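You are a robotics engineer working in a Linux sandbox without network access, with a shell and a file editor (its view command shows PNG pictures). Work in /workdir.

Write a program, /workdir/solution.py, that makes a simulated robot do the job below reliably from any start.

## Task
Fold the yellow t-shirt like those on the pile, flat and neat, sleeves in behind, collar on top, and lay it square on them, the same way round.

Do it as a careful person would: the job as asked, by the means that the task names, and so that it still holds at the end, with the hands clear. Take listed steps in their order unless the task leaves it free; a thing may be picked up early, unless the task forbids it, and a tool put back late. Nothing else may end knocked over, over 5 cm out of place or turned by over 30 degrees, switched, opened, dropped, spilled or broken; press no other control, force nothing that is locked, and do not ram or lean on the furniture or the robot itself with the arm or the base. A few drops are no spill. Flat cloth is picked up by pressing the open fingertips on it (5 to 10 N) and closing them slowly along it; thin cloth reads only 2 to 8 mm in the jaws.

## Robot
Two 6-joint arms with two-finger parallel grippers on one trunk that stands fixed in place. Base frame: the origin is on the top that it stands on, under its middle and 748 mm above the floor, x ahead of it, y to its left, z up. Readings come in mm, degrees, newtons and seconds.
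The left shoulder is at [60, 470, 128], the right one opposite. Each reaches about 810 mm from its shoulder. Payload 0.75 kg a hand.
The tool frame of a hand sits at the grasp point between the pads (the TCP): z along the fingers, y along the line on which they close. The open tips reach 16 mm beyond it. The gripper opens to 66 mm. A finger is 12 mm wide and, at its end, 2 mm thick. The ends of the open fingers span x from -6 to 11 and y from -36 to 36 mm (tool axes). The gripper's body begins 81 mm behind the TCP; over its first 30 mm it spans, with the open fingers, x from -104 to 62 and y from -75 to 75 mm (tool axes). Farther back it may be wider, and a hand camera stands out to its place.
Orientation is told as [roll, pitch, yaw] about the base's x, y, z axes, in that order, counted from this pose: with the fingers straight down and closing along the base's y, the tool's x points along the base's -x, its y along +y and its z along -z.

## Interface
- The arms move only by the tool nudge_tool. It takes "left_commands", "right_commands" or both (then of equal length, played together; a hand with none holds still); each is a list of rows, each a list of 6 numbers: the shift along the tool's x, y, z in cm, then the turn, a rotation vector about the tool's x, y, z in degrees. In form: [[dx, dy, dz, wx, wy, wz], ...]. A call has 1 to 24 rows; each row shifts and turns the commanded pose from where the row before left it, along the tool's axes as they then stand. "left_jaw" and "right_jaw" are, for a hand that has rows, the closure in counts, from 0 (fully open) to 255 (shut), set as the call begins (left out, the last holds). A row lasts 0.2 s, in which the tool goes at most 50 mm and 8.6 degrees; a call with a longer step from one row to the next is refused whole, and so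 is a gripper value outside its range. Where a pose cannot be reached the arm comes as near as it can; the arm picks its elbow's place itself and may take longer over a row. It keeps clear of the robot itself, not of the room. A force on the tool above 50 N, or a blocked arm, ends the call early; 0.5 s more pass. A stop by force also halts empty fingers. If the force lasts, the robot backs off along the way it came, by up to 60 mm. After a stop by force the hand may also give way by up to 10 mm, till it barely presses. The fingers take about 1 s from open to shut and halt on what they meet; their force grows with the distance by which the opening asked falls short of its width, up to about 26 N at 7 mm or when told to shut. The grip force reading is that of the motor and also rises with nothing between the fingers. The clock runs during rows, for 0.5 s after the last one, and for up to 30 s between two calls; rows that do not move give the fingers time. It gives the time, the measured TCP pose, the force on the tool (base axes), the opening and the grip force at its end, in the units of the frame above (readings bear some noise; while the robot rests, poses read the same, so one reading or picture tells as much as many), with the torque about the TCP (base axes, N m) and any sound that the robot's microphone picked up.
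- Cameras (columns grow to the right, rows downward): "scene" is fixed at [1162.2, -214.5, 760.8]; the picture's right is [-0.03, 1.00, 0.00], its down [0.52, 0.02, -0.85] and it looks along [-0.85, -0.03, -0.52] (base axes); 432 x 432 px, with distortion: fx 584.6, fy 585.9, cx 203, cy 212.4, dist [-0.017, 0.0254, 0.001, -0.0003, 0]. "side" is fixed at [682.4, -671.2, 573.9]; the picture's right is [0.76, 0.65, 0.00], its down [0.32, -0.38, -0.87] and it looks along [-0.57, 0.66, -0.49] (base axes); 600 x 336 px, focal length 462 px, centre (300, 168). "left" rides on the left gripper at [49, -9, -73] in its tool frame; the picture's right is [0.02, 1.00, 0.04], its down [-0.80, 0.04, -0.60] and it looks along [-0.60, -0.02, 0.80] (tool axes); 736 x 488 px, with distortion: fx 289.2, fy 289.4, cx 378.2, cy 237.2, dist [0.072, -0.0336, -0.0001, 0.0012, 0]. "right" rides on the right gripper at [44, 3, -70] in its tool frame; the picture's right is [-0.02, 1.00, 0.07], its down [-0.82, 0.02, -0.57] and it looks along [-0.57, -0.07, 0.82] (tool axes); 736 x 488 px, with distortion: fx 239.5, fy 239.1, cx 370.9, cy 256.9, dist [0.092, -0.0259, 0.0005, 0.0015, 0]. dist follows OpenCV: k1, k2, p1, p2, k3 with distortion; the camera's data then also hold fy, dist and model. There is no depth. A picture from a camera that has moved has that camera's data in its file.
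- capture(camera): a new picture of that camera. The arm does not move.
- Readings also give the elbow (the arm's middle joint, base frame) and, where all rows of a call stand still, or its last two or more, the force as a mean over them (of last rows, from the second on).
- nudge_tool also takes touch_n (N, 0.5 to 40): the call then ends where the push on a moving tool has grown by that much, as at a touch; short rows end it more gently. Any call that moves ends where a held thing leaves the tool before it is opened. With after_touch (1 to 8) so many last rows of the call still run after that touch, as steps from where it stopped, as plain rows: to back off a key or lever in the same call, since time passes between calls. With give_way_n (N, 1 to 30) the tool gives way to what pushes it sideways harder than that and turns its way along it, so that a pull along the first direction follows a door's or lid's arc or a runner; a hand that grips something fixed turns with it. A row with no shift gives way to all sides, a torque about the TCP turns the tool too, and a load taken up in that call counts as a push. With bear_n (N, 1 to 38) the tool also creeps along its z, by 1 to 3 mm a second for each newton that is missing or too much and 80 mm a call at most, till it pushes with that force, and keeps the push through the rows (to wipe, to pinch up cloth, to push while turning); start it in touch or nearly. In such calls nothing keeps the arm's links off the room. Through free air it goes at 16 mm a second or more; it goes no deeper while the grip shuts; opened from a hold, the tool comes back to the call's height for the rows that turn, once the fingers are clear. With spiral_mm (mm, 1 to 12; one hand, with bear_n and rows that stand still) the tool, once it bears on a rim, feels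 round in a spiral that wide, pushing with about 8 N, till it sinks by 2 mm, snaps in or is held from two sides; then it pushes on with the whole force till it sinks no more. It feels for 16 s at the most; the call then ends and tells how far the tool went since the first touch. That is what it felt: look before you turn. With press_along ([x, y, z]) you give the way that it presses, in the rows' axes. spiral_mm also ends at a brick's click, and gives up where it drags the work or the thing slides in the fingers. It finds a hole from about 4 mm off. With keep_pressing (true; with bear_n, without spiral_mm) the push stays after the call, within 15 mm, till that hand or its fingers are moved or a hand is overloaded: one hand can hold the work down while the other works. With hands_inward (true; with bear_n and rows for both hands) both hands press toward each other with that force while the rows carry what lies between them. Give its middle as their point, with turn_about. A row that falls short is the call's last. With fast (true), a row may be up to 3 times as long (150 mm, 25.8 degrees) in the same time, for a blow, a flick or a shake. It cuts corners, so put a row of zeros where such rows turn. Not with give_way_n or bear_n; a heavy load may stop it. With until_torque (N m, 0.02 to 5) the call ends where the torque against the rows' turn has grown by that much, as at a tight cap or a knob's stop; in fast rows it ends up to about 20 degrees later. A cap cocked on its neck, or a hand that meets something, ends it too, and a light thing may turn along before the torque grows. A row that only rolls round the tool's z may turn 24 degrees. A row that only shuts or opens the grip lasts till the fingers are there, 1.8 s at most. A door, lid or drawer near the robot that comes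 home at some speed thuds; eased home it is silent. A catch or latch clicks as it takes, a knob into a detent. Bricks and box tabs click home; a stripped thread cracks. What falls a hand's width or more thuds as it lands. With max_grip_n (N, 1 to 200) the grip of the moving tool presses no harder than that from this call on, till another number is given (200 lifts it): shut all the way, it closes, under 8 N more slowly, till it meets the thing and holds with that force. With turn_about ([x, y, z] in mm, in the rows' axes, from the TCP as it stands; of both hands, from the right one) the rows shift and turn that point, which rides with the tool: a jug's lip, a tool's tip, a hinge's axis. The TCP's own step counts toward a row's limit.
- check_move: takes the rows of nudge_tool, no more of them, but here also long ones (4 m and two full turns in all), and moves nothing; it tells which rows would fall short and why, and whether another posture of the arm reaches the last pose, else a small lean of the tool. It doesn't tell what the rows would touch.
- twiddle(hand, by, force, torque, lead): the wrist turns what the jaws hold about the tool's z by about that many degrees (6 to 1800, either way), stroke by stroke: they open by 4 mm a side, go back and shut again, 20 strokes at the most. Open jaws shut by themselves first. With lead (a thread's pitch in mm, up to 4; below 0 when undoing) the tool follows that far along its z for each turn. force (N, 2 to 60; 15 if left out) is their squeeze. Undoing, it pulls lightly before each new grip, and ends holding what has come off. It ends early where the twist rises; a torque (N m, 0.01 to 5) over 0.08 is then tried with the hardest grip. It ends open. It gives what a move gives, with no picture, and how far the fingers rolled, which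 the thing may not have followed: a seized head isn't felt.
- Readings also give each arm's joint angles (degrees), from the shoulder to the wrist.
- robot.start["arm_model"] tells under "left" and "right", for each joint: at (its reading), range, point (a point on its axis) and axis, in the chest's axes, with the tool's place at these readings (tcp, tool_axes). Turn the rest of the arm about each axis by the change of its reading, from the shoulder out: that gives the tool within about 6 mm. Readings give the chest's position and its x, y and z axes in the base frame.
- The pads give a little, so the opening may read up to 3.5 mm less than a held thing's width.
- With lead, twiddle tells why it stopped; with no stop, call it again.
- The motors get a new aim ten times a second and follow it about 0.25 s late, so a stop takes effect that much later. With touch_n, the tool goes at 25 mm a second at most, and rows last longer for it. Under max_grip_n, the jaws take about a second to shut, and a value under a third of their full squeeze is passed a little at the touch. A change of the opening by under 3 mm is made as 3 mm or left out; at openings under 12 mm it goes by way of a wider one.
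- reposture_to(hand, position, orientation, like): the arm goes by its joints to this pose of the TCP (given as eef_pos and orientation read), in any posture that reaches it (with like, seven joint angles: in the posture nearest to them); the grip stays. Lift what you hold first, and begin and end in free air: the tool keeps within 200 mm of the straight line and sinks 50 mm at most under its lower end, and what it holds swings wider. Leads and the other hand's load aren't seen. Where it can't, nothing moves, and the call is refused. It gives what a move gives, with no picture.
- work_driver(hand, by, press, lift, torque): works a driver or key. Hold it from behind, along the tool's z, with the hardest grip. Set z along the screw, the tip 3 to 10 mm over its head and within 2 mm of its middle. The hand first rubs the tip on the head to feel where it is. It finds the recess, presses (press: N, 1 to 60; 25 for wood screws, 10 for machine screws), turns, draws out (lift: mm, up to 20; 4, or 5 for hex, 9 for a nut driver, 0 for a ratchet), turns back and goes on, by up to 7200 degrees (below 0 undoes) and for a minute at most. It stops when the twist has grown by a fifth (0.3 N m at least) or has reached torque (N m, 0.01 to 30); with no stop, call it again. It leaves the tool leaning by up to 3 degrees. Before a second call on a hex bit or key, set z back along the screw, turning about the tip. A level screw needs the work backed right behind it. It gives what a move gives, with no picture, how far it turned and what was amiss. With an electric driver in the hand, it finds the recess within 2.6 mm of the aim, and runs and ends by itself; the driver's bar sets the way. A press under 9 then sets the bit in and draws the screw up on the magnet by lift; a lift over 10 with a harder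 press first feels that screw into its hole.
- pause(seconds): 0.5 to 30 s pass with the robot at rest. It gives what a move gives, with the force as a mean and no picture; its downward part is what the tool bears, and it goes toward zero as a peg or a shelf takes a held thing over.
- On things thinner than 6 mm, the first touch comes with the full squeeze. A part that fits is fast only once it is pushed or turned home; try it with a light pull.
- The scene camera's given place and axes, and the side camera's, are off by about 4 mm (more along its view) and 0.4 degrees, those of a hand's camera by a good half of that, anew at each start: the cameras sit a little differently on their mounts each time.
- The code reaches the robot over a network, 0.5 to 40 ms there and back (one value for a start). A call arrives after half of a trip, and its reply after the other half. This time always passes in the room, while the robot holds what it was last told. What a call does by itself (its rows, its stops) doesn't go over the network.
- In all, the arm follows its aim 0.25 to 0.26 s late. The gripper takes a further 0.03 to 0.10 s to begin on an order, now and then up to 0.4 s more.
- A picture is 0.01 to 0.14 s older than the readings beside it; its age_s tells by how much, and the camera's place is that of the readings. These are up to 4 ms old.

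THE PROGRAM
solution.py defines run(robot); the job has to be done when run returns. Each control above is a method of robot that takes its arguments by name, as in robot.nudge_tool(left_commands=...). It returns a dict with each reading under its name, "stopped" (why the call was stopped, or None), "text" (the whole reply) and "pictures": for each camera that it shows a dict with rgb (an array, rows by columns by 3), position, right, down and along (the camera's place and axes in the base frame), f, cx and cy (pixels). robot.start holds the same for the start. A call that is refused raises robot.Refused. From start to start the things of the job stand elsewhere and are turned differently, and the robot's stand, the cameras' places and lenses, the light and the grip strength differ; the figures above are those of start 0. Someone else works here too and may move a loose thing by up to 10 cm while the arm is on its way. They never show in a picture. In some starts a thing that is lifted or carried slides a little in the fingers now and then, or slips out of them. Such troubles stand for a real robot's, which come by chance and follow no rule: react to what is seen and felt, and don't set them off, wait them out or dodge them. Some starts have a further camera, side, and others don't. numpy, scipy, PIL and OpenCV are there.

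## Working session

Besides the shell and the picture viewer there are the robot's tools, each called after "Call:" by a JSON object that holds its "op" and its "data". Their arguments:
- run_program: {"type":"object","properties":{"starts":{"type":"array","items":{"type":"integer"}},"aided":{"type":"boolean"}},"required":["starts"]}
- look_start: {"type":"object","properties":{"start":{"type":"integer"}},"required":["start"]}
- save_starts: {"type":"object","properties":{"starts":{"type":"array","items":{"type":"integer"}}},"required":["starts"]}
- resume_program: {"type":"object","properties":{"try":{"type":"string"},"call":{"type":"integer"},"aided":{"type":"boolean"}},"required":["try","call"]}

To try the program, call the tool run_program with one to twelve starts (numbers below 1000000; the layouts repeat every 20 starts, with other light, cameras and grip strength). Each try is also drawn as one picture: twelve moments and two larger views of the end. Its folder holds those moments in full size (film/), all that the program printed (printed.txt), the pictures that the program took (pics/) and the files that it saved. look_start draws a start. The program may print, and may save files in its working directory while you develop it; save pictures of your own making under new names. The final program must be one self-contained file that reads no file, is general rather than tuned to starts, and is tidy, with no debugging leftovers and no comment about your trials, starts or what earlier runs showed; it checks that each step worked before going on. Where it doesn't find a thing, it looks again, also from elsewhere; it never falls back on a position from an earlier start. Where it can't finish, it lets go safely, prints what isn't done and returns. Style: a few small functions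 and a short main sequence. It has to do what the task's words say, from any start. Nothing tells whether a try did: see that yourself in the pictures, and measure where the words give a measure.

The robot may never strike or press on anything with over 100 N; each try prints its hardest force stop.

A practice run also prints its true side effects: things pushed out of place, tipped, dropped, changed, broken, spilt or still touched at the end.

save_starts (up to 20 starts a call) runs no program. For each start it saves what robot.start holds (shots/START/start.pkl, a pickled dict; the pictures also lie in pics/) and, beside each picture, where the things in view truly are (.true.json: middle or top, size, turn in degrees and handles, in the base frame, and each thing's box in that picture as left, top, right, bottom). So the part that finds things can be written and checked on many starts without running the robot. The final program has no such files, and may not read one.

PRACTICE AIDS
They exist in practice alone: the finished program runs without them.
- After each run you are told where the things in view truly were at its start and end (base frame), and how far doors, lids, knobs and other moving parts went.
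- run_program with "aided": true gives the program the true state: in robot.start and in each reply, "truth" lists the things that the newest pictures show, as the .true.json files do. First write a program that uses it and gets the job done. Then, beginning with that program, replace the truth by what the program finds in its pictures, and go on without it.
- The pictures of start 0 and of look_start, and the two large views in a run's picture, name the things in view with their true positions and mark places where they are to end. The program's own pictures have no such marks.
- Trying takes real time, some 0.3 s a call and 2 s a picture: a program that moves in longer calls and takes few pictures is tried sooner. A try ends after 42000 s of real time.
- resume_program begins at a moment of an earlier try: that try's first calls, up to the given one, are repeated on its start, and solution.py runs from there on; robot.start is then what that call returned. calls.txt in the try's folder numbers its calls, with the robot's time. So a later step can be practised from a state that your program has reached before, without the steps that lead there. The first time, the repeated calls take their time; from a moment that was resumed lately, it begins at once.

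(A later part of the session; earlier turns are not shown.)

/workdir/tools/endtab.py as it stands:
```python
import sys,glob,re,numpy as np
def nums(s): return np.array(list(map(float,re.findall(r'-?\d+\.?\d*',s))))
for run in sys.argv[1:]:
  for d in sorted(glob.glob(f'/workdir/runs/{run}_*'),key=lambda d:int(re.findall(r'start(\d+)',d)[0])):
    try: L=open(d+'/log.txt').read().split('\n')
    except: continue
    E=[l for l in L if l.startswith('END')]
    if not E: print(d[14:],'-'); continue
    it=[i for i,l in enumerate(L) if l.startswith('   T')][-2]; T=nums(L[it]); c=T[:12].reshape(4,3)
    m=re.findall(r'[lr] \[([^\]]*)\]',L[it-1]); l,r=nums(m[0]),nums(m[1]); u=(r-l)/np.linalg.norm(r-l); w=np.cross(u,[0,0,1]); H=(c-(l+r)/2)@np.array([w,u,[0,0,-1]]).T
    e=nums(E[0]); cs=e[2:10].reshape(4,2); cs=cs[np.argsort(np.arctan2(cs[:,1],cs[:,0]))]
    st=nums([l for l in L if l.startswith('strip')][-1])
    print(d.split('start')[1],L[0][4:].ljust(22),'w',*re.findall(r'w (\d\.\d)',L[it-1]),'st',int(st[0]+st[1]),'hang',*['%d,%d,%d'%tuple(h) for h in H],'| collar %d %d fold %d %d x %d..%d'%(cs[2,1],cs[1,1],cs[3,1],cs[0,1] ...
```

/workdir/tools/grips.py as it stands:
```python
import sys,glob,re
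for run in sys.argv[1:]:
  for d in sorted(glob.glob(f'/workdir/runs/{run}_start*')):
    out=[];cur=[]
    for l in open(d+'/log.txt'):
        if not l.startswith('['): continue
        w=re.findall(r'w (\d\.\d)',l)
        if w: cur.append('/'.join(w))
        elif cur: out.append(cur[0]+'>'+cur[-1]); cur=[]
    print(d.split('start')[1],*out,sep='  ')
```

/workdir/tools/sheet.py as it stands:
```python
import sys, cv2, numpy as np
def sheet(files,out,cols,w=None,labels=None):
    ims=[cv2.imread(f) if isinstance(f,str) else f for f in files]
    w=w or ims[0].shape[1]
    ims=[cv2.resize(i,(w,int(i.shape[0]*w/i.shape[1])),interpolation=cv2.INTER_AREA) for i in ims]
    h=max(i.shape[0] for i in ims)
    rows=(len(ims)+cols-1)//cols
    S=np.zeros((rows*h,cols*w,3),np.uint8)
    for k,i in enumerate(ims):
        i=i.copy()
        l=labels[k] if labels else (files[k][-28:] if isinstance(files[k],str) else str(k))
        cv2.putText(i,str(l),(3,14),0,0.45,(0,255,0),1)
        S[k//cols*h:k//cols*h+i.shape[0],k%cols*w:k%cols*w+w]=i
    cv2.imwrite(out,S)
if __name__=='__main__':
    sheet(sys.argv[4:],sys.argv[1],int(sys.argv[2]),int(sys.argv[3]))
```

Call:
{"op": "run_program", "data": {"starts": [181,201,195,215,193,213,188,208,198,218,190,182], "aided": true}}

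```text
start 181: the program ran to its end; ended at 293 s after 126 calls; force stops 0; side effects: none; picture: runs/019_start181/film.png
truly, at the start (base frame, mm): yellow t-shirt middle [353.0, -143.0, -6.0], its own corners (two of the hem, then the upper outer ends) [[99.0, -159.0, -7.0], [292.0, -390.0, -6.0], [578.0, -255.0, -5.0], [282.0, 98.0, -5.0]], the middle of its top edge [491.0, -27.0, -7.0], 100% lying open; folded yellow t-shirt middle [168.0, 196.0, 42.0], turned 132.0 degrees; folded yellow t-shirt middle [171.0, 190.0, 22.0], turned 133.0 degrees; folded yellow t-shirt middle [170.0, 200.0, 1.0], turned 131.0 degrees
truly, at the end (base frame, mm): yellow t-shirt middle [183.0, 218.0, 64.0], its own corners (two of the hem, then the upper outer ends) [[146.0, 169.0, 57.0], [98.0, 218.0, 59.0], [151.0, 175.0, 67.0], [137.0, 208.0, 57.0]], the middle of its top edge [101.0, 153.0, 54.0], 29% lying open; folded yellow t-shirt middle [168.0, 196.0, 42.0], turned 132.0 degrees; folded yellow t-shirt middle [171.0, 190.0, 22.0], turned 133.0 degrees; folded yellow t-shirt middle [170.0, 200.0, 1.0], turned 131.0 degrees

start 201: the program ran to its end; ended at 283 s after 124 calls; force stops 0; side effects: none; picture: runs/019_start201/film.png
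truly, at the start (base frame, mm): yellow t-shirt middle [352.0, -143.0, -6.0], its own corners (two of the hem, then the upper outer ends) [[99.0, -159.0, -7.0], [292.0, -390.0, -6.0], [578.0, -255.0, -5.0], [282.0, 98.0, -5.0]], the middle of its top edge [491.0, -27.0, -7.0], 100% lying open; folded yellow t-shirt middle [168.0, 196.0, 42.0], turned 132.0 degrees; folded yellow t-shirt middle [171.0, 190.0, 22.0], turned 133.0 degrees; folded yellow t-shirt middle [170.0, 200.0, 1.0], turned 131.0 degrees
truly, at the end (base frame, mm): yellow t-shirt middle [175.0, 208.0, 64.0], its own corners (two of the hem, then the upper outer ends) [[149.0, 141.0, 56.0], [90.0, 190.0, 60.0], [146.0, 150.0, 69.0], [117.0, 197.0, 66.0]], the middle of its top edge [90.0, 153.0, 54.0], 28% lying open; folded yellow t-shirt middle [168.0, 196.0, 42.0], turned 132.0 degrees; folded yellow t-shirt middle [171.0, 190.0, 22.0], turned 133.0 degrees; folded yellow t-shirt middle [170.0, 200.0, 1.0], turned 131.0 degrees

start 195: the program ran to its end; ended at 297 s after 132 calls; force stops 0; side effects: none; picture: runs/019_start195/film.png
truly, at the start (base frame, mm): yellow t-shirt middle [334.0, -138.0, -6.0], its own corners (two of the hem, then the upper outer ends) [[92.0, -151.0, -8.0], [278.0, -386.0, -7.0], [356.0, -171.0, 6.0], [285.0, 101.0, -7.0]], the middle of its top edge [487.0, -35.0, -8.0], 92% lying open; folded yellow t-shirt middle [140.0, 198.0, 41.0], turned 131.0 degrees; folded yellow t-shirt middle [145.0, 192.0, 21.0], turned 133.0 degrees; folded yellow t-shirt middle [143.0, 201.0, 1.0], turned 130.0 degrees
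truly, at the end (base frame, mm): yellow t-shirt middle [146.0, 212.0, 63.0], its own corners (two of the hem, then the upper outer ends) [[118.0, 131.0, 54.0], [53.0, 223.0, 57.0], [110.0, 165.0, 59.0], [100.0, 203.0, 57.0]], the middle of its top edge [62.0, 143.0, 53.0], 31% lying open; folded yellow t-shirt middle [140.0, 198.0, 41.0], turned 131.0 degrees; folded yellow t-shirt middle [145.0, 192.0, 21.0], turned 133.0 degrees; folded yellow t-shirt middle [143.0, 201.0, 1.0], turned 130.0 degrees

start 215: the program ran to its end; ended at 289 s after 132 calls; force stops 0; side effects: none; picture: runs/019_start215/film.png
truly, at the start (base frame, mm): yellow t-shirt middle [334.0, -138.0, -6.0], its own corners (two of the hem, then the upper outer ends) [[92.0, -151.0, -8.0], [278.0, -386.0, -7.0], [356.0, -171.0, 6.0], [285.0, 101.0, -7.0]], the middle of its top edge [487.0, -35.0, -8.0], 92% lying open; folded yellow t-shirt middle [140.0, 198.0, 41.0], turned 131.0 degrees; folded yellow t-shirt middle [145.0, 192.0, 21.0], turned 133.0 degrees; folded yellow t-shirt middle [143.0, 201.0, 1.0], turned 130.0 degrees
truly, at the end (base frame, mm): yellow t-shirt middle [147.0, 212.0, 64.0], its own corners (two of the hem, then the upper outer ends) [[114.0, 133.0, 57.0], [65.0, 212.0, 53.0], [118.0, 181.0, 61.0], [124.0, 190.0, 57.0]], the middle of its top edge [69.0, 143.0, 53.0], 30% lying open; folded yellow t-shirt middle [140.0, 198.0, 41.0], turned 131.0 degrees; folded yellow t-shirt middle [145.0, 192.0, 21.0], turned 133.0 degrees; folded yellow t-shirt middle [143.0, 201.0, 1.0], turned 130.0 degrees

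start 193: the program ran to its end; ended at 292 s after 129 calls; force stops 0; side effects: none; picture: runs/019_start193/film.png
truly, at the start (base frame, mm): yellow t-shirt middle [338.0, -126.0, -6.0], its own corners (two of the hem, then the upper outer ends) [[83.0, -143.0, -6.0], [271.0, -233.0, 1.0], [558.0, -250.0, -7.0], [272.0, 112.0, -6.0]], the middle of its top edge [477.0, -20.0, -7.0], 96% lying open; folded yellow t-shirt middle [100.0, 198.0, 42.0], turned 108.0 degrees; folded yellow t-shirt middle [103.0, 195.0, 21.0], turned 109.0 degrees; folded yellow t-shirt middle [106.0, 203.0, 1.0], turned 107.0 degrees
truly, at the end (base frame, mm): yellow t-shirt middle [119.0, 208.0, 66.0], its own corners (two of the hem, then the upper outer ends) [[39.0, 150.0, 59.0], [53.0, 218.0, 55.0], [92.0, 166.0, 67.0], [69.0, 213.0, 62.0]], the middle of its top edge [21.0, 184.0, 67.0], 26% lying open; folded yellow t-shirt middle [100.0, 198.0, 42.0], turned 108.0 degrees; folded yellow t-shirt middle [103.0, 195.0, 21.0], turned 109.0 degrees; folded yellow t-shirt middle [106.0, 203.0, 1.0], turned 107.0 degrees

start 213: the program ran to its end; ended at 315 s after 138 calls; force stops 0; side effects: none; picture: runs/019_start213/film.png
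truly, at the start (base frame, mm): yellow t-shirt middle [338.0, -126.0, -6.0], its own corners (two of the hem, then the upper outer ends) [[83.0, -143.0, -6.0], [271.0, -233.0, 1.0], [558.0, -250.0, -7.0], [272.0, 112.0, -6.0]], the middle of its top edge [477.0, -20.0, -7.0], 96% lying open; folded yellow t-shirt middle [100.0, 198.0, 42.0], turned 108.0 degrees; folded yellow t-shirt middle [103.0, 195.0, 21.0], turned 109.0 degrees; folded yellow t-shirt middle [106.0, 203.0, 1.0], turned 107.0 degrees
truly, at the end (base frame, mm): yellow t-shirt middle [109.0, 209.0, 63.0], its own corners (two of the hem, then the upper outer ends) [[46.0, 150.0, 64.0], [45.0, 270.0, 61.0], [67.0, 173.0, 63.0], [37.0, 196.0, 57.0]], the middle of its top edge [11.0, 193.0, 54.0], 29% lying open; folded yellow t-shirt middle [100.0, 198.0, 42.0], turned 108.0 degrees; folded yellow t-shirt middle [103.0, 195.0, 21.0], turned 109.0 degrees; folded yellow t-shirt middle [106.0, 203.0, 1.0], turned 107.0 degrees

start 188: the program ran to its end; ended at 373 s after 172 calls; force stops 0; side effects: none; picture: runs/019_start188/film.png
truly, at the start (base frame, mm): yellow t-shirt middle [348.0, -135.0, -5.0], its own corners (two of the hem, then the upper outer ends) [[98.0, -148.0, -6.0], [291.0, -372.0, -6.0], [576.0, -231.0, -6.0], [280.0, -76.0, 6.0]], the middle of its top edge [480.0, -8.0, -6.0], 94% lying open; folded yellow t-shirt middle [154.0, 187.0, 43.0], turned 118.0 degrees; folded yellow t-shirt middle [156.0, 183.0, 22.0], turned 119.0 degrees; folded yellow t-shirt middle [159.0, 192.0, 2.0], turned 117.0 degrees
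truly, at the end (base frame, mm): yellow t-shirt middle [158.0, 201.0, 67.0], its own corners (two of the hem, then the upper outer ends) [[120.0, 148.0, 60.0], [94.0, 173.0, 57.0], [127.0, 163.0, 77.0], [138.0, 188.0, 75.0]], the middle of its top edge [63.0, 156.0, 70.0], 26% lying open; folded yellow t-shirt middle [154.0, 187.0, 43.0], turned 118.0 degrees; folded yellow t-shirt middle [156.0, 184.0, 22.0], turned 119.0 degrees; folded yellow t-shirt middle [159.0, 192.0, 2.0], turned 117.0 degrees

start 208: the program ran to its end; ended at 327 s after 145 calls; force stops 0; side effects: none; picture: runs/019_start208/film.png
truly, at the start (base frame, mm): yellow t-shirt middle [348.0, -135.0, -5.0], its own corners (two of the hem, then the upper outer ends) [[98.0, -148.0, -6.0], [291.0, -372.0, -6.0], [576.0, -232.0, -6.0], [280.0, -76.0, 6.0]], the middle of its top edge [480.0, -8.0, -6.0], 94% lying open; folded yellow t-shirt middle [154.0, 187.0, 43.0], turned 118.0 degrees; folded yellow t-shirt middle [156.0, 183.0, 22.0], turned 119.0 degrees; folded yellow t-shirt middle [159.0, 192.0, 2.0], turned 117.0 degrees
truly, at the end (base frame, mm): yellow t-shirt middle [159.0, 199.0, 65.0], its own corners (two of the hem, then the upper outer ends) [[106.0, 146.0, 63.0], [80.0, 193.0, 61.0], [131.0, 142.0, 73.0], [109.0, 198.0, 59.0]], the middle of its top edge [70.0, 153.0, 55.0], 28% lying open; folded yellow t-shirt middle [154.0, 187.0, 43.0], turned 118.0 degrees; folded yellow t-shirt middle [156.0, 183.0, 22.0], turned 119.0 degrees; folded yellow t-shirt middle [159.0, 192.0, 2.0], turned 117.0 degrees

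start 198: the program ran to its end; ended at 326 s after 146 calls; force stops 0; side effects: none; picture: runs/019_start198/film.png
truly, at the start (base frame, mm): yellow t-shirt middle [342.0, -121.0, -7.0], its own corners (two of the hem, then the upper outer ends) [[90.0, -127.0, -8.0], [281.0, -360.0, -8.0], [567.0, -223.0, -8.0], [298.0, -45.0, 7.0]], the middle of its top edge [474.0, 2.0, -8.0], 96% lying open; folded yellow t-shirt middle [162.0, 217.0, 41.0], turned 132.0 degrees; folded yellow t-shirt middle [166.0, 212.0, 21.0], turned 133.0 degrees; folded yellow t-shirt middle [165.0, 221.0, 0.0], turned 131.0 degrees
truly, at the end (base frame, mm): yellow t-shirt middle [162.0, 228.0, 63.0], its own corners (two of the hem, then the upper outer ends) [[129.0, 148.0, 58.0], [84.0, 205.0, 58.0], [110.0, 192.0, 64.0], [102.0, 210.0, 62.0]], the middle of its top edge [78.0, 176.0, 53.0], 28% lying open; folded yellow t-shirt middle [161.0, 221.0, 41.0], turned 133.0 degrees; folded yellow t-shirt middle [162.0, 213.0, 21.0], turned 133.0 degrees; folded yellow t-shirt middle [160.0, 222.0, 0.0], turned 131.0 degrees

start 218: the program ran to its end; ended at 347 s after 156 calls; force stops 0; side effects: none; picture: runs/019_start218/film.png
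truly, at the start (base frame, mm): yellow t-shirt middle [342.0, -121.0, -7.0], its own corners (two of the hem, then the upper outer ends) [[90.0, -127.0, -8.0], [281.0, -360.0, -8.0], [567.0, -223.0, -8.0], [298.0, -45.0, 7.0]], the middle of its top edge [474.0, 2.0, -8.0], 96% lying open; folded yellow t-shirt middle [162.0, 217.0, 41.0], turned 132.0 degrees; folded yellow t-shirt middle [166.0, 212.0, 21.0], turned 133.0 degrees; folded yellow t-shirt middle [165.0, 221.0, 0.0], turned 131.0 degrees
truly, at the end (base frame, mm): yellow t-shirt middle [170.0, 233.0, 63.0], its own corners (two of the hem, then the upper outer ends) [[138.0, 142.0, 63.0], [81.0, 224.0, 59.0], [126.0, 178.0, 59.0], [149.0, 206.0, 56.0]], the middle of its top edge [90.0, 173.0, 53.0], 28% lying open; folded yellow t-shirt middle [162.0, 217.0, 41.0], turned 132.0 degrees; folded yellow t-shirt middle [166.0, 212.0, 21.0], turned 133.0 degrees; folded yellow t-shirt middle [165.0, 221.0, 0.0], turned 131.0 degrees

start 190: the program ran to its end; ended at 335 s after 151 calls; force stops 0; side effects: none; picture: runs/019_start190/film.png
truly, at the start (base frame, mm): yellow t-shirt middle [246.0, -187.0, -5.0], its own corners (two of the hem, then the upper outer ends) [[123.0, -175.0, 16.0], [41.0, -335.0, -5.0], [348.0, -411.0, -7.0], [339.0, 48.0, -6.0]], the middle of its top edge [424.0, -180.0, -7.0], 97% lying open; folded yellow t-shirt middle [263.0, 188.0, 42.0], turned 58.0 degrees; folded yellow t-shirt middle [265.0, 183.0, 22.0], turned 59.0 degrees; folded yellow t-shirt middle [273.0, 183.0, 1.0], turned 56.0 degrees
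truly, at the end (base frame, mm): yellow t-shirt middle [269.0, 192.0, 65.0], its own corners (two of the hem, then the upper outer ends) [[180.0, 211.0, 64.0], [228.0, 264.0, 57.0], [211.0, 204.0, 75.0], [227.0, 242.0, 62.0]], the middle of its top edge [196.0, 254.0, 56.0], 27% lying open; folded yellow t-shirt middle [263.0, 188.0, 42.0], turned 58.0 degrees; folded yellow t-shirt middle [265.0, 183.0, 22.0], turned 59.0 degrees; folded yellow t-shirt middle [273.0, 183.0, 1.0], turned 56.0 degrees

start 182: the program ran to its end; ended at 309 s after 135 calls; force stops 0; side effects: none; picture: runs/019_start182/film.png
truly, at the start (base frame, mm): yellow t-shirt middle [296.0, -193.0, -6.0], its own corners (two of the hem, then the upper outer ends) [[84.0, -54.0, -8.0], [106.0, -355.0, -7.0], [421.0, -405.0, -8.0], [403.0, 23.0, -8.0]], the middle of its top edge [429.0, -216.0, -8.0], 96% lying open; folded yellow t-shirt middle [211.0, 198.0, 41.0], turned 96.0 degrees; folded yellow t-shirt middle [211.0, 192.0, 20.0], turned 97.0 degrees; folded yellow t-shirt middle [215.0, 200.0, 0.0], turned 94.0 degrees
truly, at the end (base frame, mm): yellow t-shirt middle [220.0, 203.0, 64.0], its own corners (two of the hem, then the upper outer ends) [[145.0, 137.0, 58.0], [141.0, 227.0, 63.0], [162.0, 186.0, 66.0], [192.0, 180.0, 56.0]], the middle of its top edge [120.0, 192.0, 53.0], 29% lying open; folded yellow t-shirt middle [211.0, 198.0, 41.0], turned 96.0 degrees; folded yellow t-shirt middle [211.0, 192.0, 20.0], turned 97.0 degrees; folded yellow t-shirt middle [215.0, 200.0, 0.0], turned 94.0 degrees
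```

```bash
cd /workdir && python3 tools/rep.py 019 end && python3 tools/rep.py 019 plans && python3 tools/endtab.py 019; python3 tools/grips.py 019; grep -h SETB runs/019_*/log.txt
```

```text
181                        w 6.4 6.7 st -5 hang -3,21,135 8,-43,131 6,16,114 -16,-20,124 | collar 89 -87 fold 78 -72 x -90..80 slv 36,12 27,-23 top 46 mean 17 -> 32 12
182                        w 6.5 6.5 st 7 hang 56,43,129 63,-39,129 34,2,119 8,8,119 | collar 88 -93 fold 74 -83 x -94..87 slv 47,10 21,16 top 35 mean 16 -> 28 13
188                        w 7.0 6.2 st -16 hang 10,15,147 4,-8,148 36,14,111 24,-6,105 | collar 36 -87 fold 56 -78 x -90..95 slv 39,12 16,-3 top 56 mean 18 -> 44 14
190                        w 6.3 7.0 st -16 hang 63,11,132 44,-51,129 57,0,113 37,-36,121 | collar 78 -89 fold 74 -72 x -80..91 slv 50,15 54,-25 top 44 mean 17 -> 32 13
193                        w 6.5 5.8 st -9 hang 54,16,154 -8,-32,147 33,20,99 -4,-21,127 | collar 79 -73 fold 69 -73 x -101..82 slv 17,28 27,-21 top 51 mean 18 -> 38 14
195                        w 6.8 6.1 st 0 hang 18,28,146 5,-69,146 1,0,130 -17,-30,126 | collar 82 -98 fold 82 -87 x -84..90 slv 43,9 27,-28 top 41 mean 16 -> 26 12
198                        w 5.7 5.9 st -10 hang 21,29,140 14,-43,137 29,-7,129 5,-22,126 | collar 68 -93 fold 70 -64 x -82..86 slv 58,-12 49,-25 top 40 mean 15 -> 29 12
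201 op240                  w 5.9 6.5 st -5 hang 2,39,146 7,-22,147 16,29,122 14,-21,123 | collar 73 -100 fold 75 -60 x -93..82 slv 47,22 37,-32 top 40 mean 16 -> 32 12
208 sp28 op244             w 6.5 6.5 st -17 hang 18,8,150 18,-40,150 32,21,123 5,-29,127 | collar 83 -101 fold 61 -75 x -94..87 slv 42,31 34,-27 top 38 mean 15 -> 27 12
213 sp28                   w 4.9 5.7 st -10 hang 61,12,122 27,-59,120 56,3,103 50,-24,120 | collar 80 -102 fold 71 -73 x -97..81 slv 38,14 61,-17 top 42 mean 15 -> 33 11
215 sp28                   w 6.1 6.1 st 7 hang 17,29,147 6,-53,148 0,-3,123 -24,-7,126 | collar 89 -98 fold 82 -74 x -89..89 slv 28,1 19,-4 top 43 mean 15 -> 33 13
218 sp28                   w 5.8 6.2 st -5 hang 16,42,145 19,-52,145 17,11,134 -18,-1,120 | collar 76 -93 fold 74 -75 x -96..81 slv 52,6 18,-1 top 45 mean 14 -> 42 12
181  4.6/4.4>4.1/3.9  6.2/6.7>3.5/3.5  6.9/7.4>6.4/6.7
182  5.1/7.2>4.4/4.0  7.4/4.9>4.4/4.4  7.2/6.8>6.5/6.5
188  4.9/7.3>3.1/3.9  3.4/3.4>3.4/3.4  7.8/6.8>7.0/6.2
190  3.5/3.8>3.1/3.5  4.9/5.9>4.2/3.8  7.3/8.0>6.3/6.6
193  5.4/6.1>2.9/3.2  6.5/4.3>3.2/4.0  6.8/6.5>6.5/5.8
195  5.1/4.4>3.1/3.7  3.1/6.5>3.1/3.7  7.1/6.5>6.5/6.1
198  3.2/6.2>3.0/4.3  5.7/5.4>3.5/4.6  6.2/6.5>5.7/5.7
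201  4.0/5.9>3.4/3.4  4.0/3.7>3.7/3.4  6.5/7.1>5.3/6.5
208  4.2/5.3>3.8/3.4  6.5/7.2>3.0/4.2  6.8/6.5>6.5/6.5
213  3.4/5.5>3.1/3.6  4.7/4.4>4.4/4.2  6.5/6.2>4.9/6.0
215  3.5/3.8>3.2/3.5  5.2/6.7>3.5/5.8  6.7/6.7>6.1/6.1
218  4.1/5.2>3.9/4.7  3.5/3.7>3.5/3.7  6.1/6.4>5.8/6.2
```

View /workdir/view/b.png

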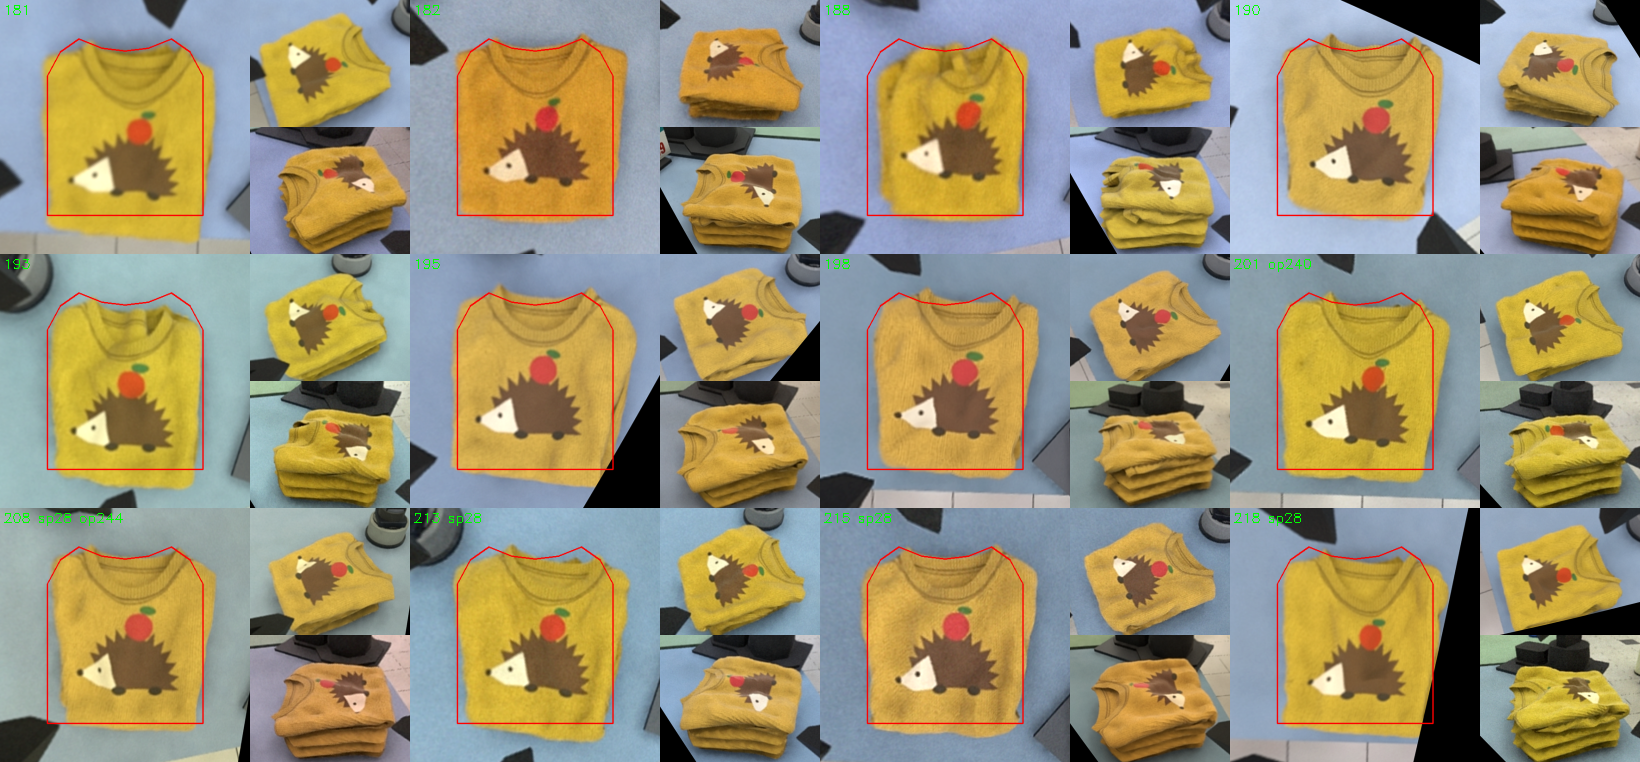

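View /workdir/view/a.png

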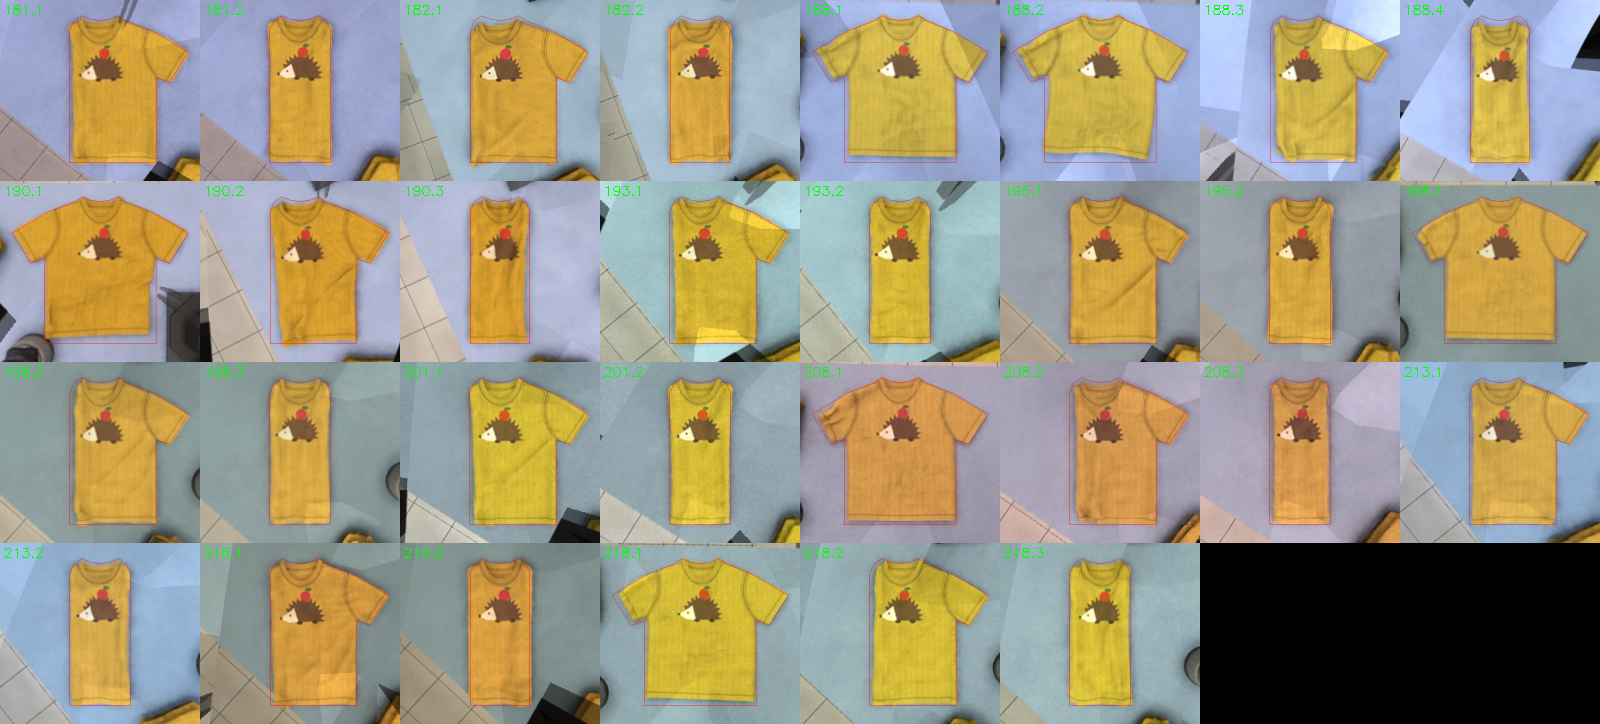

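```bash
cd /workdir && cat tools/hang.py; python3 tools/hang.py 019 188 193 208 181 213 190; for n in 188 193 208 213; do echo == $n; tac runs/019_start$n/log.txt | awk '{print} /^strip/{exit}' | tac | grep -E 'strip|landing|leans|close|   T|w [0-9]\.[0-9]' | cut -c1-200; done
```

```text
import sys,glob,re,cv2,json,numpy as np; sys.path.insert(0,'/workdir/tools')
from sheet import sheet
run=sys.argv[1]; ims=[];L=[]
for s in sys.argv[2:]:
    d=glob.glob(f'/workdir/runs/{run}_start{s}*')[0]
    pl=[l for l in open(d+'/log.txt') if l.startswith('pile')][-1]; x,y=map(int,re.findall(r'\((-?\d+),(-?\d+)\)',pl)[1])
    for cam in ('scene','side'):
        for f in sorted(glob.glob(f'{d}/pics/*_{cam}.png'))[-2:]:
            j=json.load(open(f[:-3]+'json')); P=np.array([x-50,y-20,130.])-j['position']; z=P@j['along']
            u,v=j['cx']+j['f']*(P@j['right'])/z,j['cy']+j['f']*(P@j['down'])/z; k=j['f']/z*400/400
            im=cv2.warpAffine(cv2.imread(f),np.array([[k,0,u-200*k],[0,k,v-200*k]]),(400,400),flags=cv2.INTER_CUBIC|cv2.WARP_INVERSE_MAP)
            ims.append(np.clip(im*(220/np.percentile(im,97)),0,255).astype(np.uint8)); L.append(s)
sheet(ims,'/workdir/view/a.png',min(len(ims),6),270,L)
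== 188
strip -7.5 -8.5 -18.5
landing 37.5 7.5 (19,0) 0
left leans [[0 37 0] [0 52 -15] [0 52 -30] [0 52 -15] [0 52 0] [0 52 0] [0 52 0] [0 52 0] [0 52 15] [0 37 0]] strain 0.00
right leans [[0 52 0] [0 52 0] [0 52 -7] [0 52 -15] [0 52 -15] [0 52 0] [0 52 0] [0 52 0] [0 52 0] [0 52 0]] strain 0.00
close look 0.08 {left:[(335,-122) -20.5 37.5] right:[(384,-140) -200.5 37.5]}
[868] t301.6 l [ 335 -122  -14] e [ 5 -4 18] 2 Fz 9.4 w 7.8 | r [ 384 -140  -12] e [ 2  7 15] 1 Fz 13.3 w 6.8 | 
[950] t307.2 l [304 -33 271] e [ 3  0 -8] 1 Fz 0.8 w 7.0 | r [348 -61 271] e [ 3  4 -7] 1 Fz 1.6 w 6.5 | 
[1015] t311.5 l [ 90 176 202] e [-1  1  1] 1 Fz -0.4 w 7.0 | r [115 129 202] e [-1  2  2] 1 Fz -0.8 w 6.2 | 
   T {own_corners:[[100.0 134.0 55.0] [94.0 158.0 54.0] [77.0 122.0 91.0] [78.0 147.0 97.0]] neck:[42.0 152.0 41.0] top_z:223.0}
[1064] t314.2 l [210 241  83] e [-2 -2  5] 1 Fz 1.3 w 7.0 | r [235 195  83] e [0 5 2] 0 Fz 0.2 w 6.2 | 
   T {own_corners:[[123.0 148.0 64.0] [99.0 173.0 60.0] [128.0 158.0 83.0] [140.0 183.0 80.0]] neck:[59.0 168.0 85.0] top_z:109.0}
== 193
strip -4.5 -4.5 -5.5
landing 37.5 37.5 (13,0) 0
left leans [[0 45 0] [0 52 -22] [0 52 -37] [0 52 -15] [0 52 0] [0 52 0] [0 52 0] [0 52 7] [0 45 22] [0 30 -7]] strain 0.00
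right leans [[0 45 0] [0 52 -22] [0 45 -30] [0 45 -30] [0 52 -22] [0 52 0] [0 52 15] [0 52 30] [0 52 30] [0 52 30]] strain 0.00
close look 0.05 {left:[(292,-82) 0.13 37.5] right:[(361,-81) -179.9 37.5]}
[672] t222.5 l [292 -82 -20] e [ 5 -4 17] 2 Fz 9.5 w 6.8 | r [361 -81 -10] e [4 2 9] 1 Fz 14.2 w 6.5 | 
[751] t227.8 l [247  10 269] e [ 0 -2 -8] 1 Fz 1.5 w 6.5 | r [312 -13 269] e [  0   4 -15] 1 Fz 0.7 w 6.1 | 
[826] t232.6 l [ 33 210 200] e [-1  1  2] 1 Fz 0.3 w 6.5 | r [ 55 144 200] e [-4 -2 -8] 1 Fz 0.0 w 5.8 | 
   T {own_corners:[[-2.0 144.0 46.0] [42.0 211.0 53.0] [19.0 147.0 101.0] [41.0 199.0 73.0]] neck:[-4.0 173.0 43.0] top_z:222.0}
[878] t235.4 l [168 256  81] e [ 3 -2  3] 2 Fz 1.7 w 6.5 | r [190 190  81] e [ -1  -2 -10] 1 Fz 0.4 w 5.8 | 
   T {own_corners:[[39.0 150.0 71.0] [57.0 213.0 62.0] [94.0 166.0 74.0] [69.0 211.0 69.0]] neck:[23.0 177.0 98.0] top_z:107.0}
== 208
strip -10.5 -6.5 -3.5
landing 37.5 7.5 (19,0) 0
left leans [[0 37 0] [0 52 -15] [0 52 -37] [0 52 -22] [0 52 0] [0 52 0] [0 52 0] [0 52 0] [0 52 15] [0 37 0]] strain 0.00
right leans [[7 45 -7] [0 52 -7] [0 52 -7] [0 52 -15] [0 52 -15] [0 52 0] [0 52 0] [0 52 0] [0 52 0] [0 52 0]] strain 0.00
close look 0.03 {left:[(308,-132) -16.7 37.5] right:[(359,-148) -196.7 37.5]}
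[845] t256.1 l [ 308 -132  -15] e [ 3 -6 17] 2 Fz 9.7 w 6.8 | r [ 359 -148  -11] e [ 3  4 12] 1 Fz 12.0 w 6.5 | 
[919] t261.5 l [279 -41 273] e [ 0 -1 -7] 1 Fz 1.4 w 6.5 | r [325 -67 273] e [  4   2 -10] 1 Fz 2.4 w 6.5 | 
[974] t265.8 l [ 90 176 204] e [-1  1 -1] 1 Fz 0.2 w 6.5 | r [116 129 204] e [-1  0 -6] 1 Fz -1.1 w 6.5 | 
   T {own_corners:[[91.0 136.0 54.0] [67.0 179.0 54.0] [85.0 118.0 81.0] [84.0 176.0 77.0]] neck:[57.0 147.0 32.0] top_z:219.0}
[1019] t268.3 l [211 241  86] e [ 0 -1  1] 1 Fz 2.5 w 6.5 | r [236 194  86] e [-1  0 -3] 1 Fz -0.6 w 6.5 | 
   T {own_corners:[[107.0 147.0 67.0] [85.0 192.0 68.0] [132.0 141.0 76.0] [112.0 196.0 65.0]] neck:[73.0 154.0 55.0] top_z:109.0}
== 213
strip -2.5 -7.5 -7.5
landing 37.5 45.0 (12,0) 0
left leans [[0 45 -7] [0 52 -30] [0 52 -30] [0 52 -7] [0 52 0] [0 52 0] [0 52 0] [0 52 15] [0 37 22] [0 45 -30]] strain 0.00
right leans [[0 45 -7] [0 52 -30] [0 45 -30] [0 45 -37] [0 52 -15] [0 52 0] [0 52 22] [0 52 30] [0 52 30] [0 52 37]] strain 0.00
close look 0.04 {left:[(288,-78) 0.28 37.5] right:[(358,-77) -179.7 37.5]}
[839] t245.2 l [288 -78 -21] e [ 5 -4 16] 2 Fz 8.4 w 6.5 | r [358 -77 -11] e [ 2  3 10] 1 Fz 14.7 w 6.2 | 
[903] t250.5 l [243  13 264] e [ 2 -1 -5] 1 Fz 0.5 w 6.0 | r [309 -10 264] e [  1   4 -14] 1 Fz 2.4 w 6.0 | 
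[973] t255.8 l [ 59 219 176] e [1 1 1] 1 Fz 1.5 w 4.9 | r [ 82 153 176] e [-2 -2 -8] 1 Fz -0.3 w 5.7 | 
   T {own_corners:[[16.0 154.0 54.0] [25.0 233.0 56.0] [18.0 164.0 73.0] [15.0 193.0 56.0]] neck:[-13.0 203.0 45.0] top_z:195.0}
[1035] t258.9 l [169 256  76] e [ 2 -1  4] 2 Fz 1.6 w 4.9 | r [192 190  76] e [-5  0 -7] 1 Fz 2.1 w 6.0 | 
   T {own_corners:[[48.0 155.0 67.0] [48.0 261.0 69.0] [69.0 173.0 71.0] [37.0 195.0 59.0]] neck:[15.0 195.0 54.0] top_z:100.0}
```

View /workdir/view/a.png

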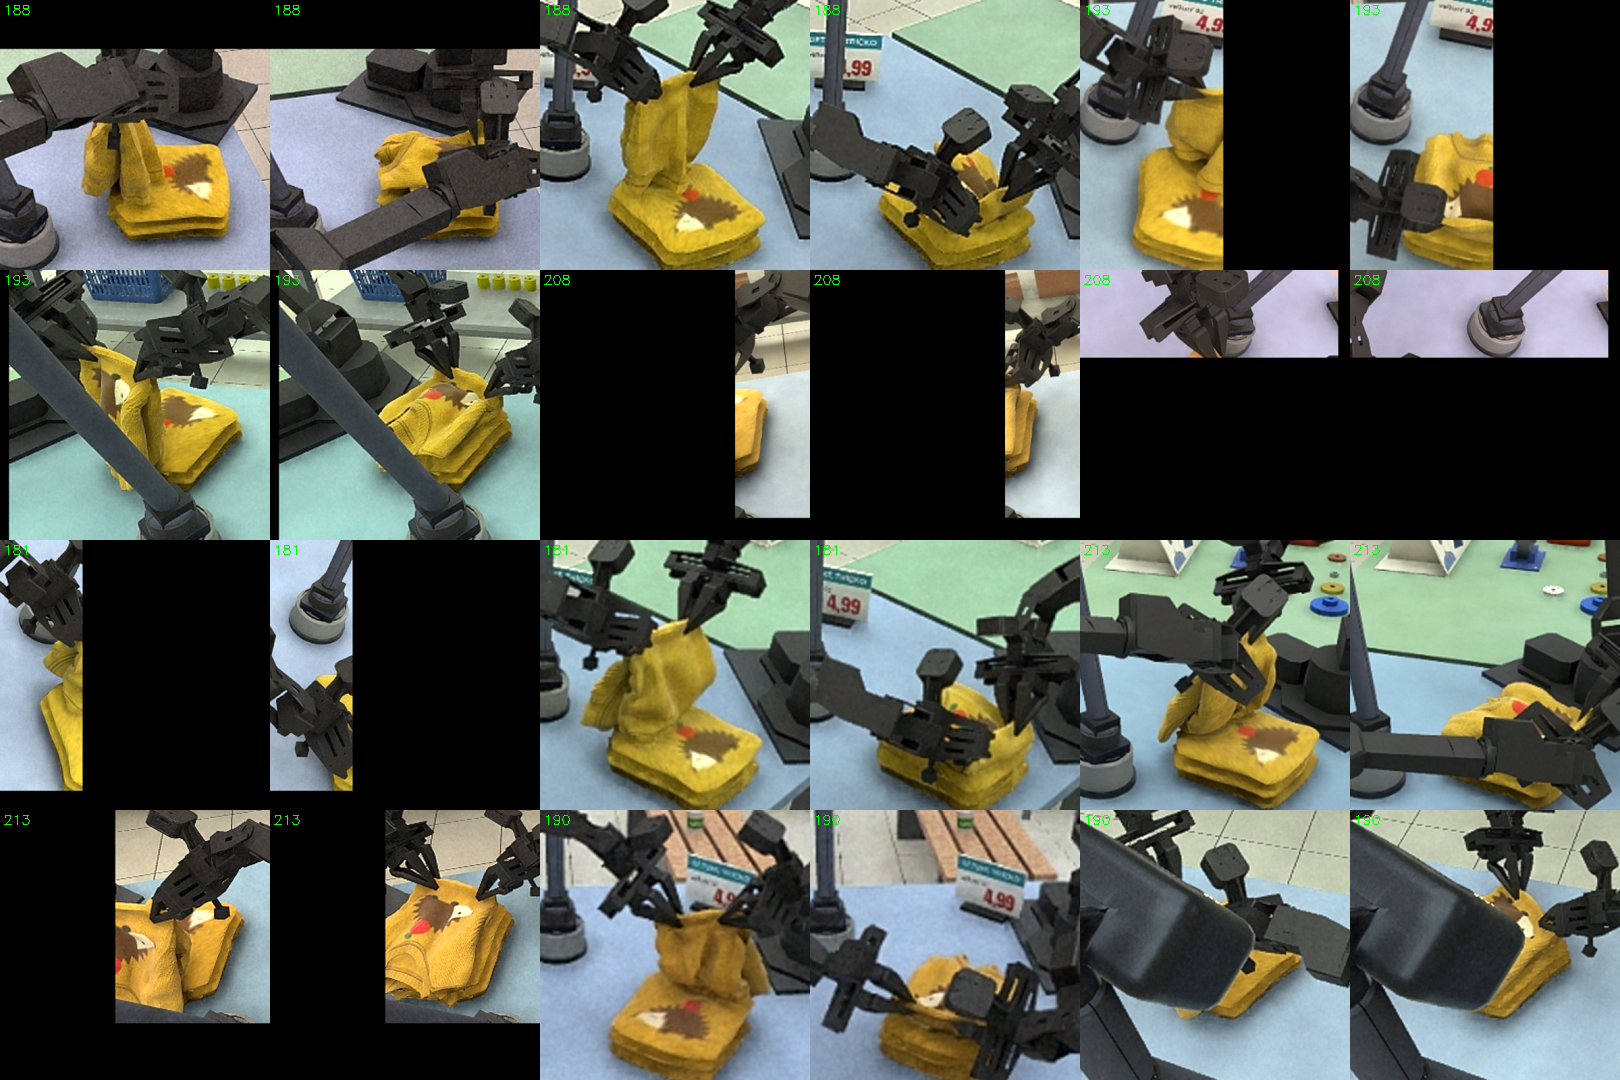

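```bash
cd /workdir && for n in 188 208 190 198 218 193; do echo == $n; grep -hE '^(edges|line|strip|flap|missing)' runs/019_start$n/log.txt | uniq | cut -c1-100 | tr '\n' ';'; echo; done; python3 tools/sheet.py view/a.png 5 320 runs/019_start188/plan*shirt.png $(ls runs/019_start208/plan*shirt.png | tail -4)
```

```text
== 188
edges 0 (257,-4);edges 0 (259,-4);missing 727 40;flap (267,129) 51.5 92.3;edges 0 (263,-2);edges 0 (265,-1);missing 240 112;flap (44,92) 113.4 58.5;edges 0 (264,-4);edges 0 (265,-3);missing 190 34;flap (30,70) -178.5 24.0;line [(53,77) (361,68)];edges 1 (258,-0) [43.5 63.5 64.5];edges 1 (257,-0) [43.5 63.5 65.5];line [(36,-86) (348,-89)];edges 2 (255,1) [79.5 71.5 73.5] [79.5 70.5 72.5];strip -7.5 -8.5 -18.5;
== 208
edges 0 (261,-4);edges 0 (260,-5);missing 730 38;flap (267,129) 51.2 91.9;edges 0 (263,1);missing 58 34;line [(39,73) (355,76)];edges 1 (261,1) [57.5 61.5 65.5];line [(30,-87) (346,-91)];edges 2 (263,-1) [71.5 68.5 71.5] [76.5 75.5 71.5];strip -10.5 -6.5 -3.5;
== 190
edges 0 (264,-2);edges 0 (263,-2);missing 553 46;flap (71,73) 126.2 91.7;edges 0 (262,-3);missing 129 34;line [(47,73) (353,78)];edges 1 (256,-7) [45.5 61.5 76.5];line [(37,-87) (348,-91)];edges 2 (259,-6) [81.5 75.5 78.5] [67.5 64.5 74.5];edges 2 (262,-5) [79.5 74.5 77.5] [67.5 65.5 73.5];strip -3.5 -12.5 -4.5;
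== 198
edges 0 (261,-2);missing 519 35;flap (270,141) 59.8 85.0;edges 0 (264,0);missing 74 34;line [(42,79) (353,77)];edges 1 (259,-4) [61.5 67.5 64.5];line [(34,-88) (348,-92)];edges 2 (261,5) [80.5 77.5 77.5] [77.5 74.5 78.5];edges 2 (263,4) [79.5 77.5 78.5] [78.5 72.5 78.5];strip -3.5 -6.5 -3.5;
== 218
edges 0 (263,-3);edges 0 (262,-4);missing 520 35;flap (270,142) 58.9 84.3;edges 0 (263,-2);missing 123 34;line [(47,78) (355,70)];edges 1 (262,-2) [73.5 69.5 65.5];edges 1 (261,-1) [73.5 69.5 65.5];line [(33,-88) (348,-92)];edges 2 (259,-3) [82.5 79.5 79.5] [ nan 75.5 77.5];edges 2 (258,-3) [82.5 79.5 79.5] [84.5 75.5 77.5];strip -1.50 -3.5 -6.5;
== 193
edges 0 (263,0);missing 14 7;line [(30,80) (351,85)];edges 1 (261,-4) [65.5 67.5 72.5];line [(31,-88) (350,-91)];edges 2 (261,3) [78.5 74.5 78.5] [79.5 75.5 79.5];strip -4.5 -4.5 -5.5;
```

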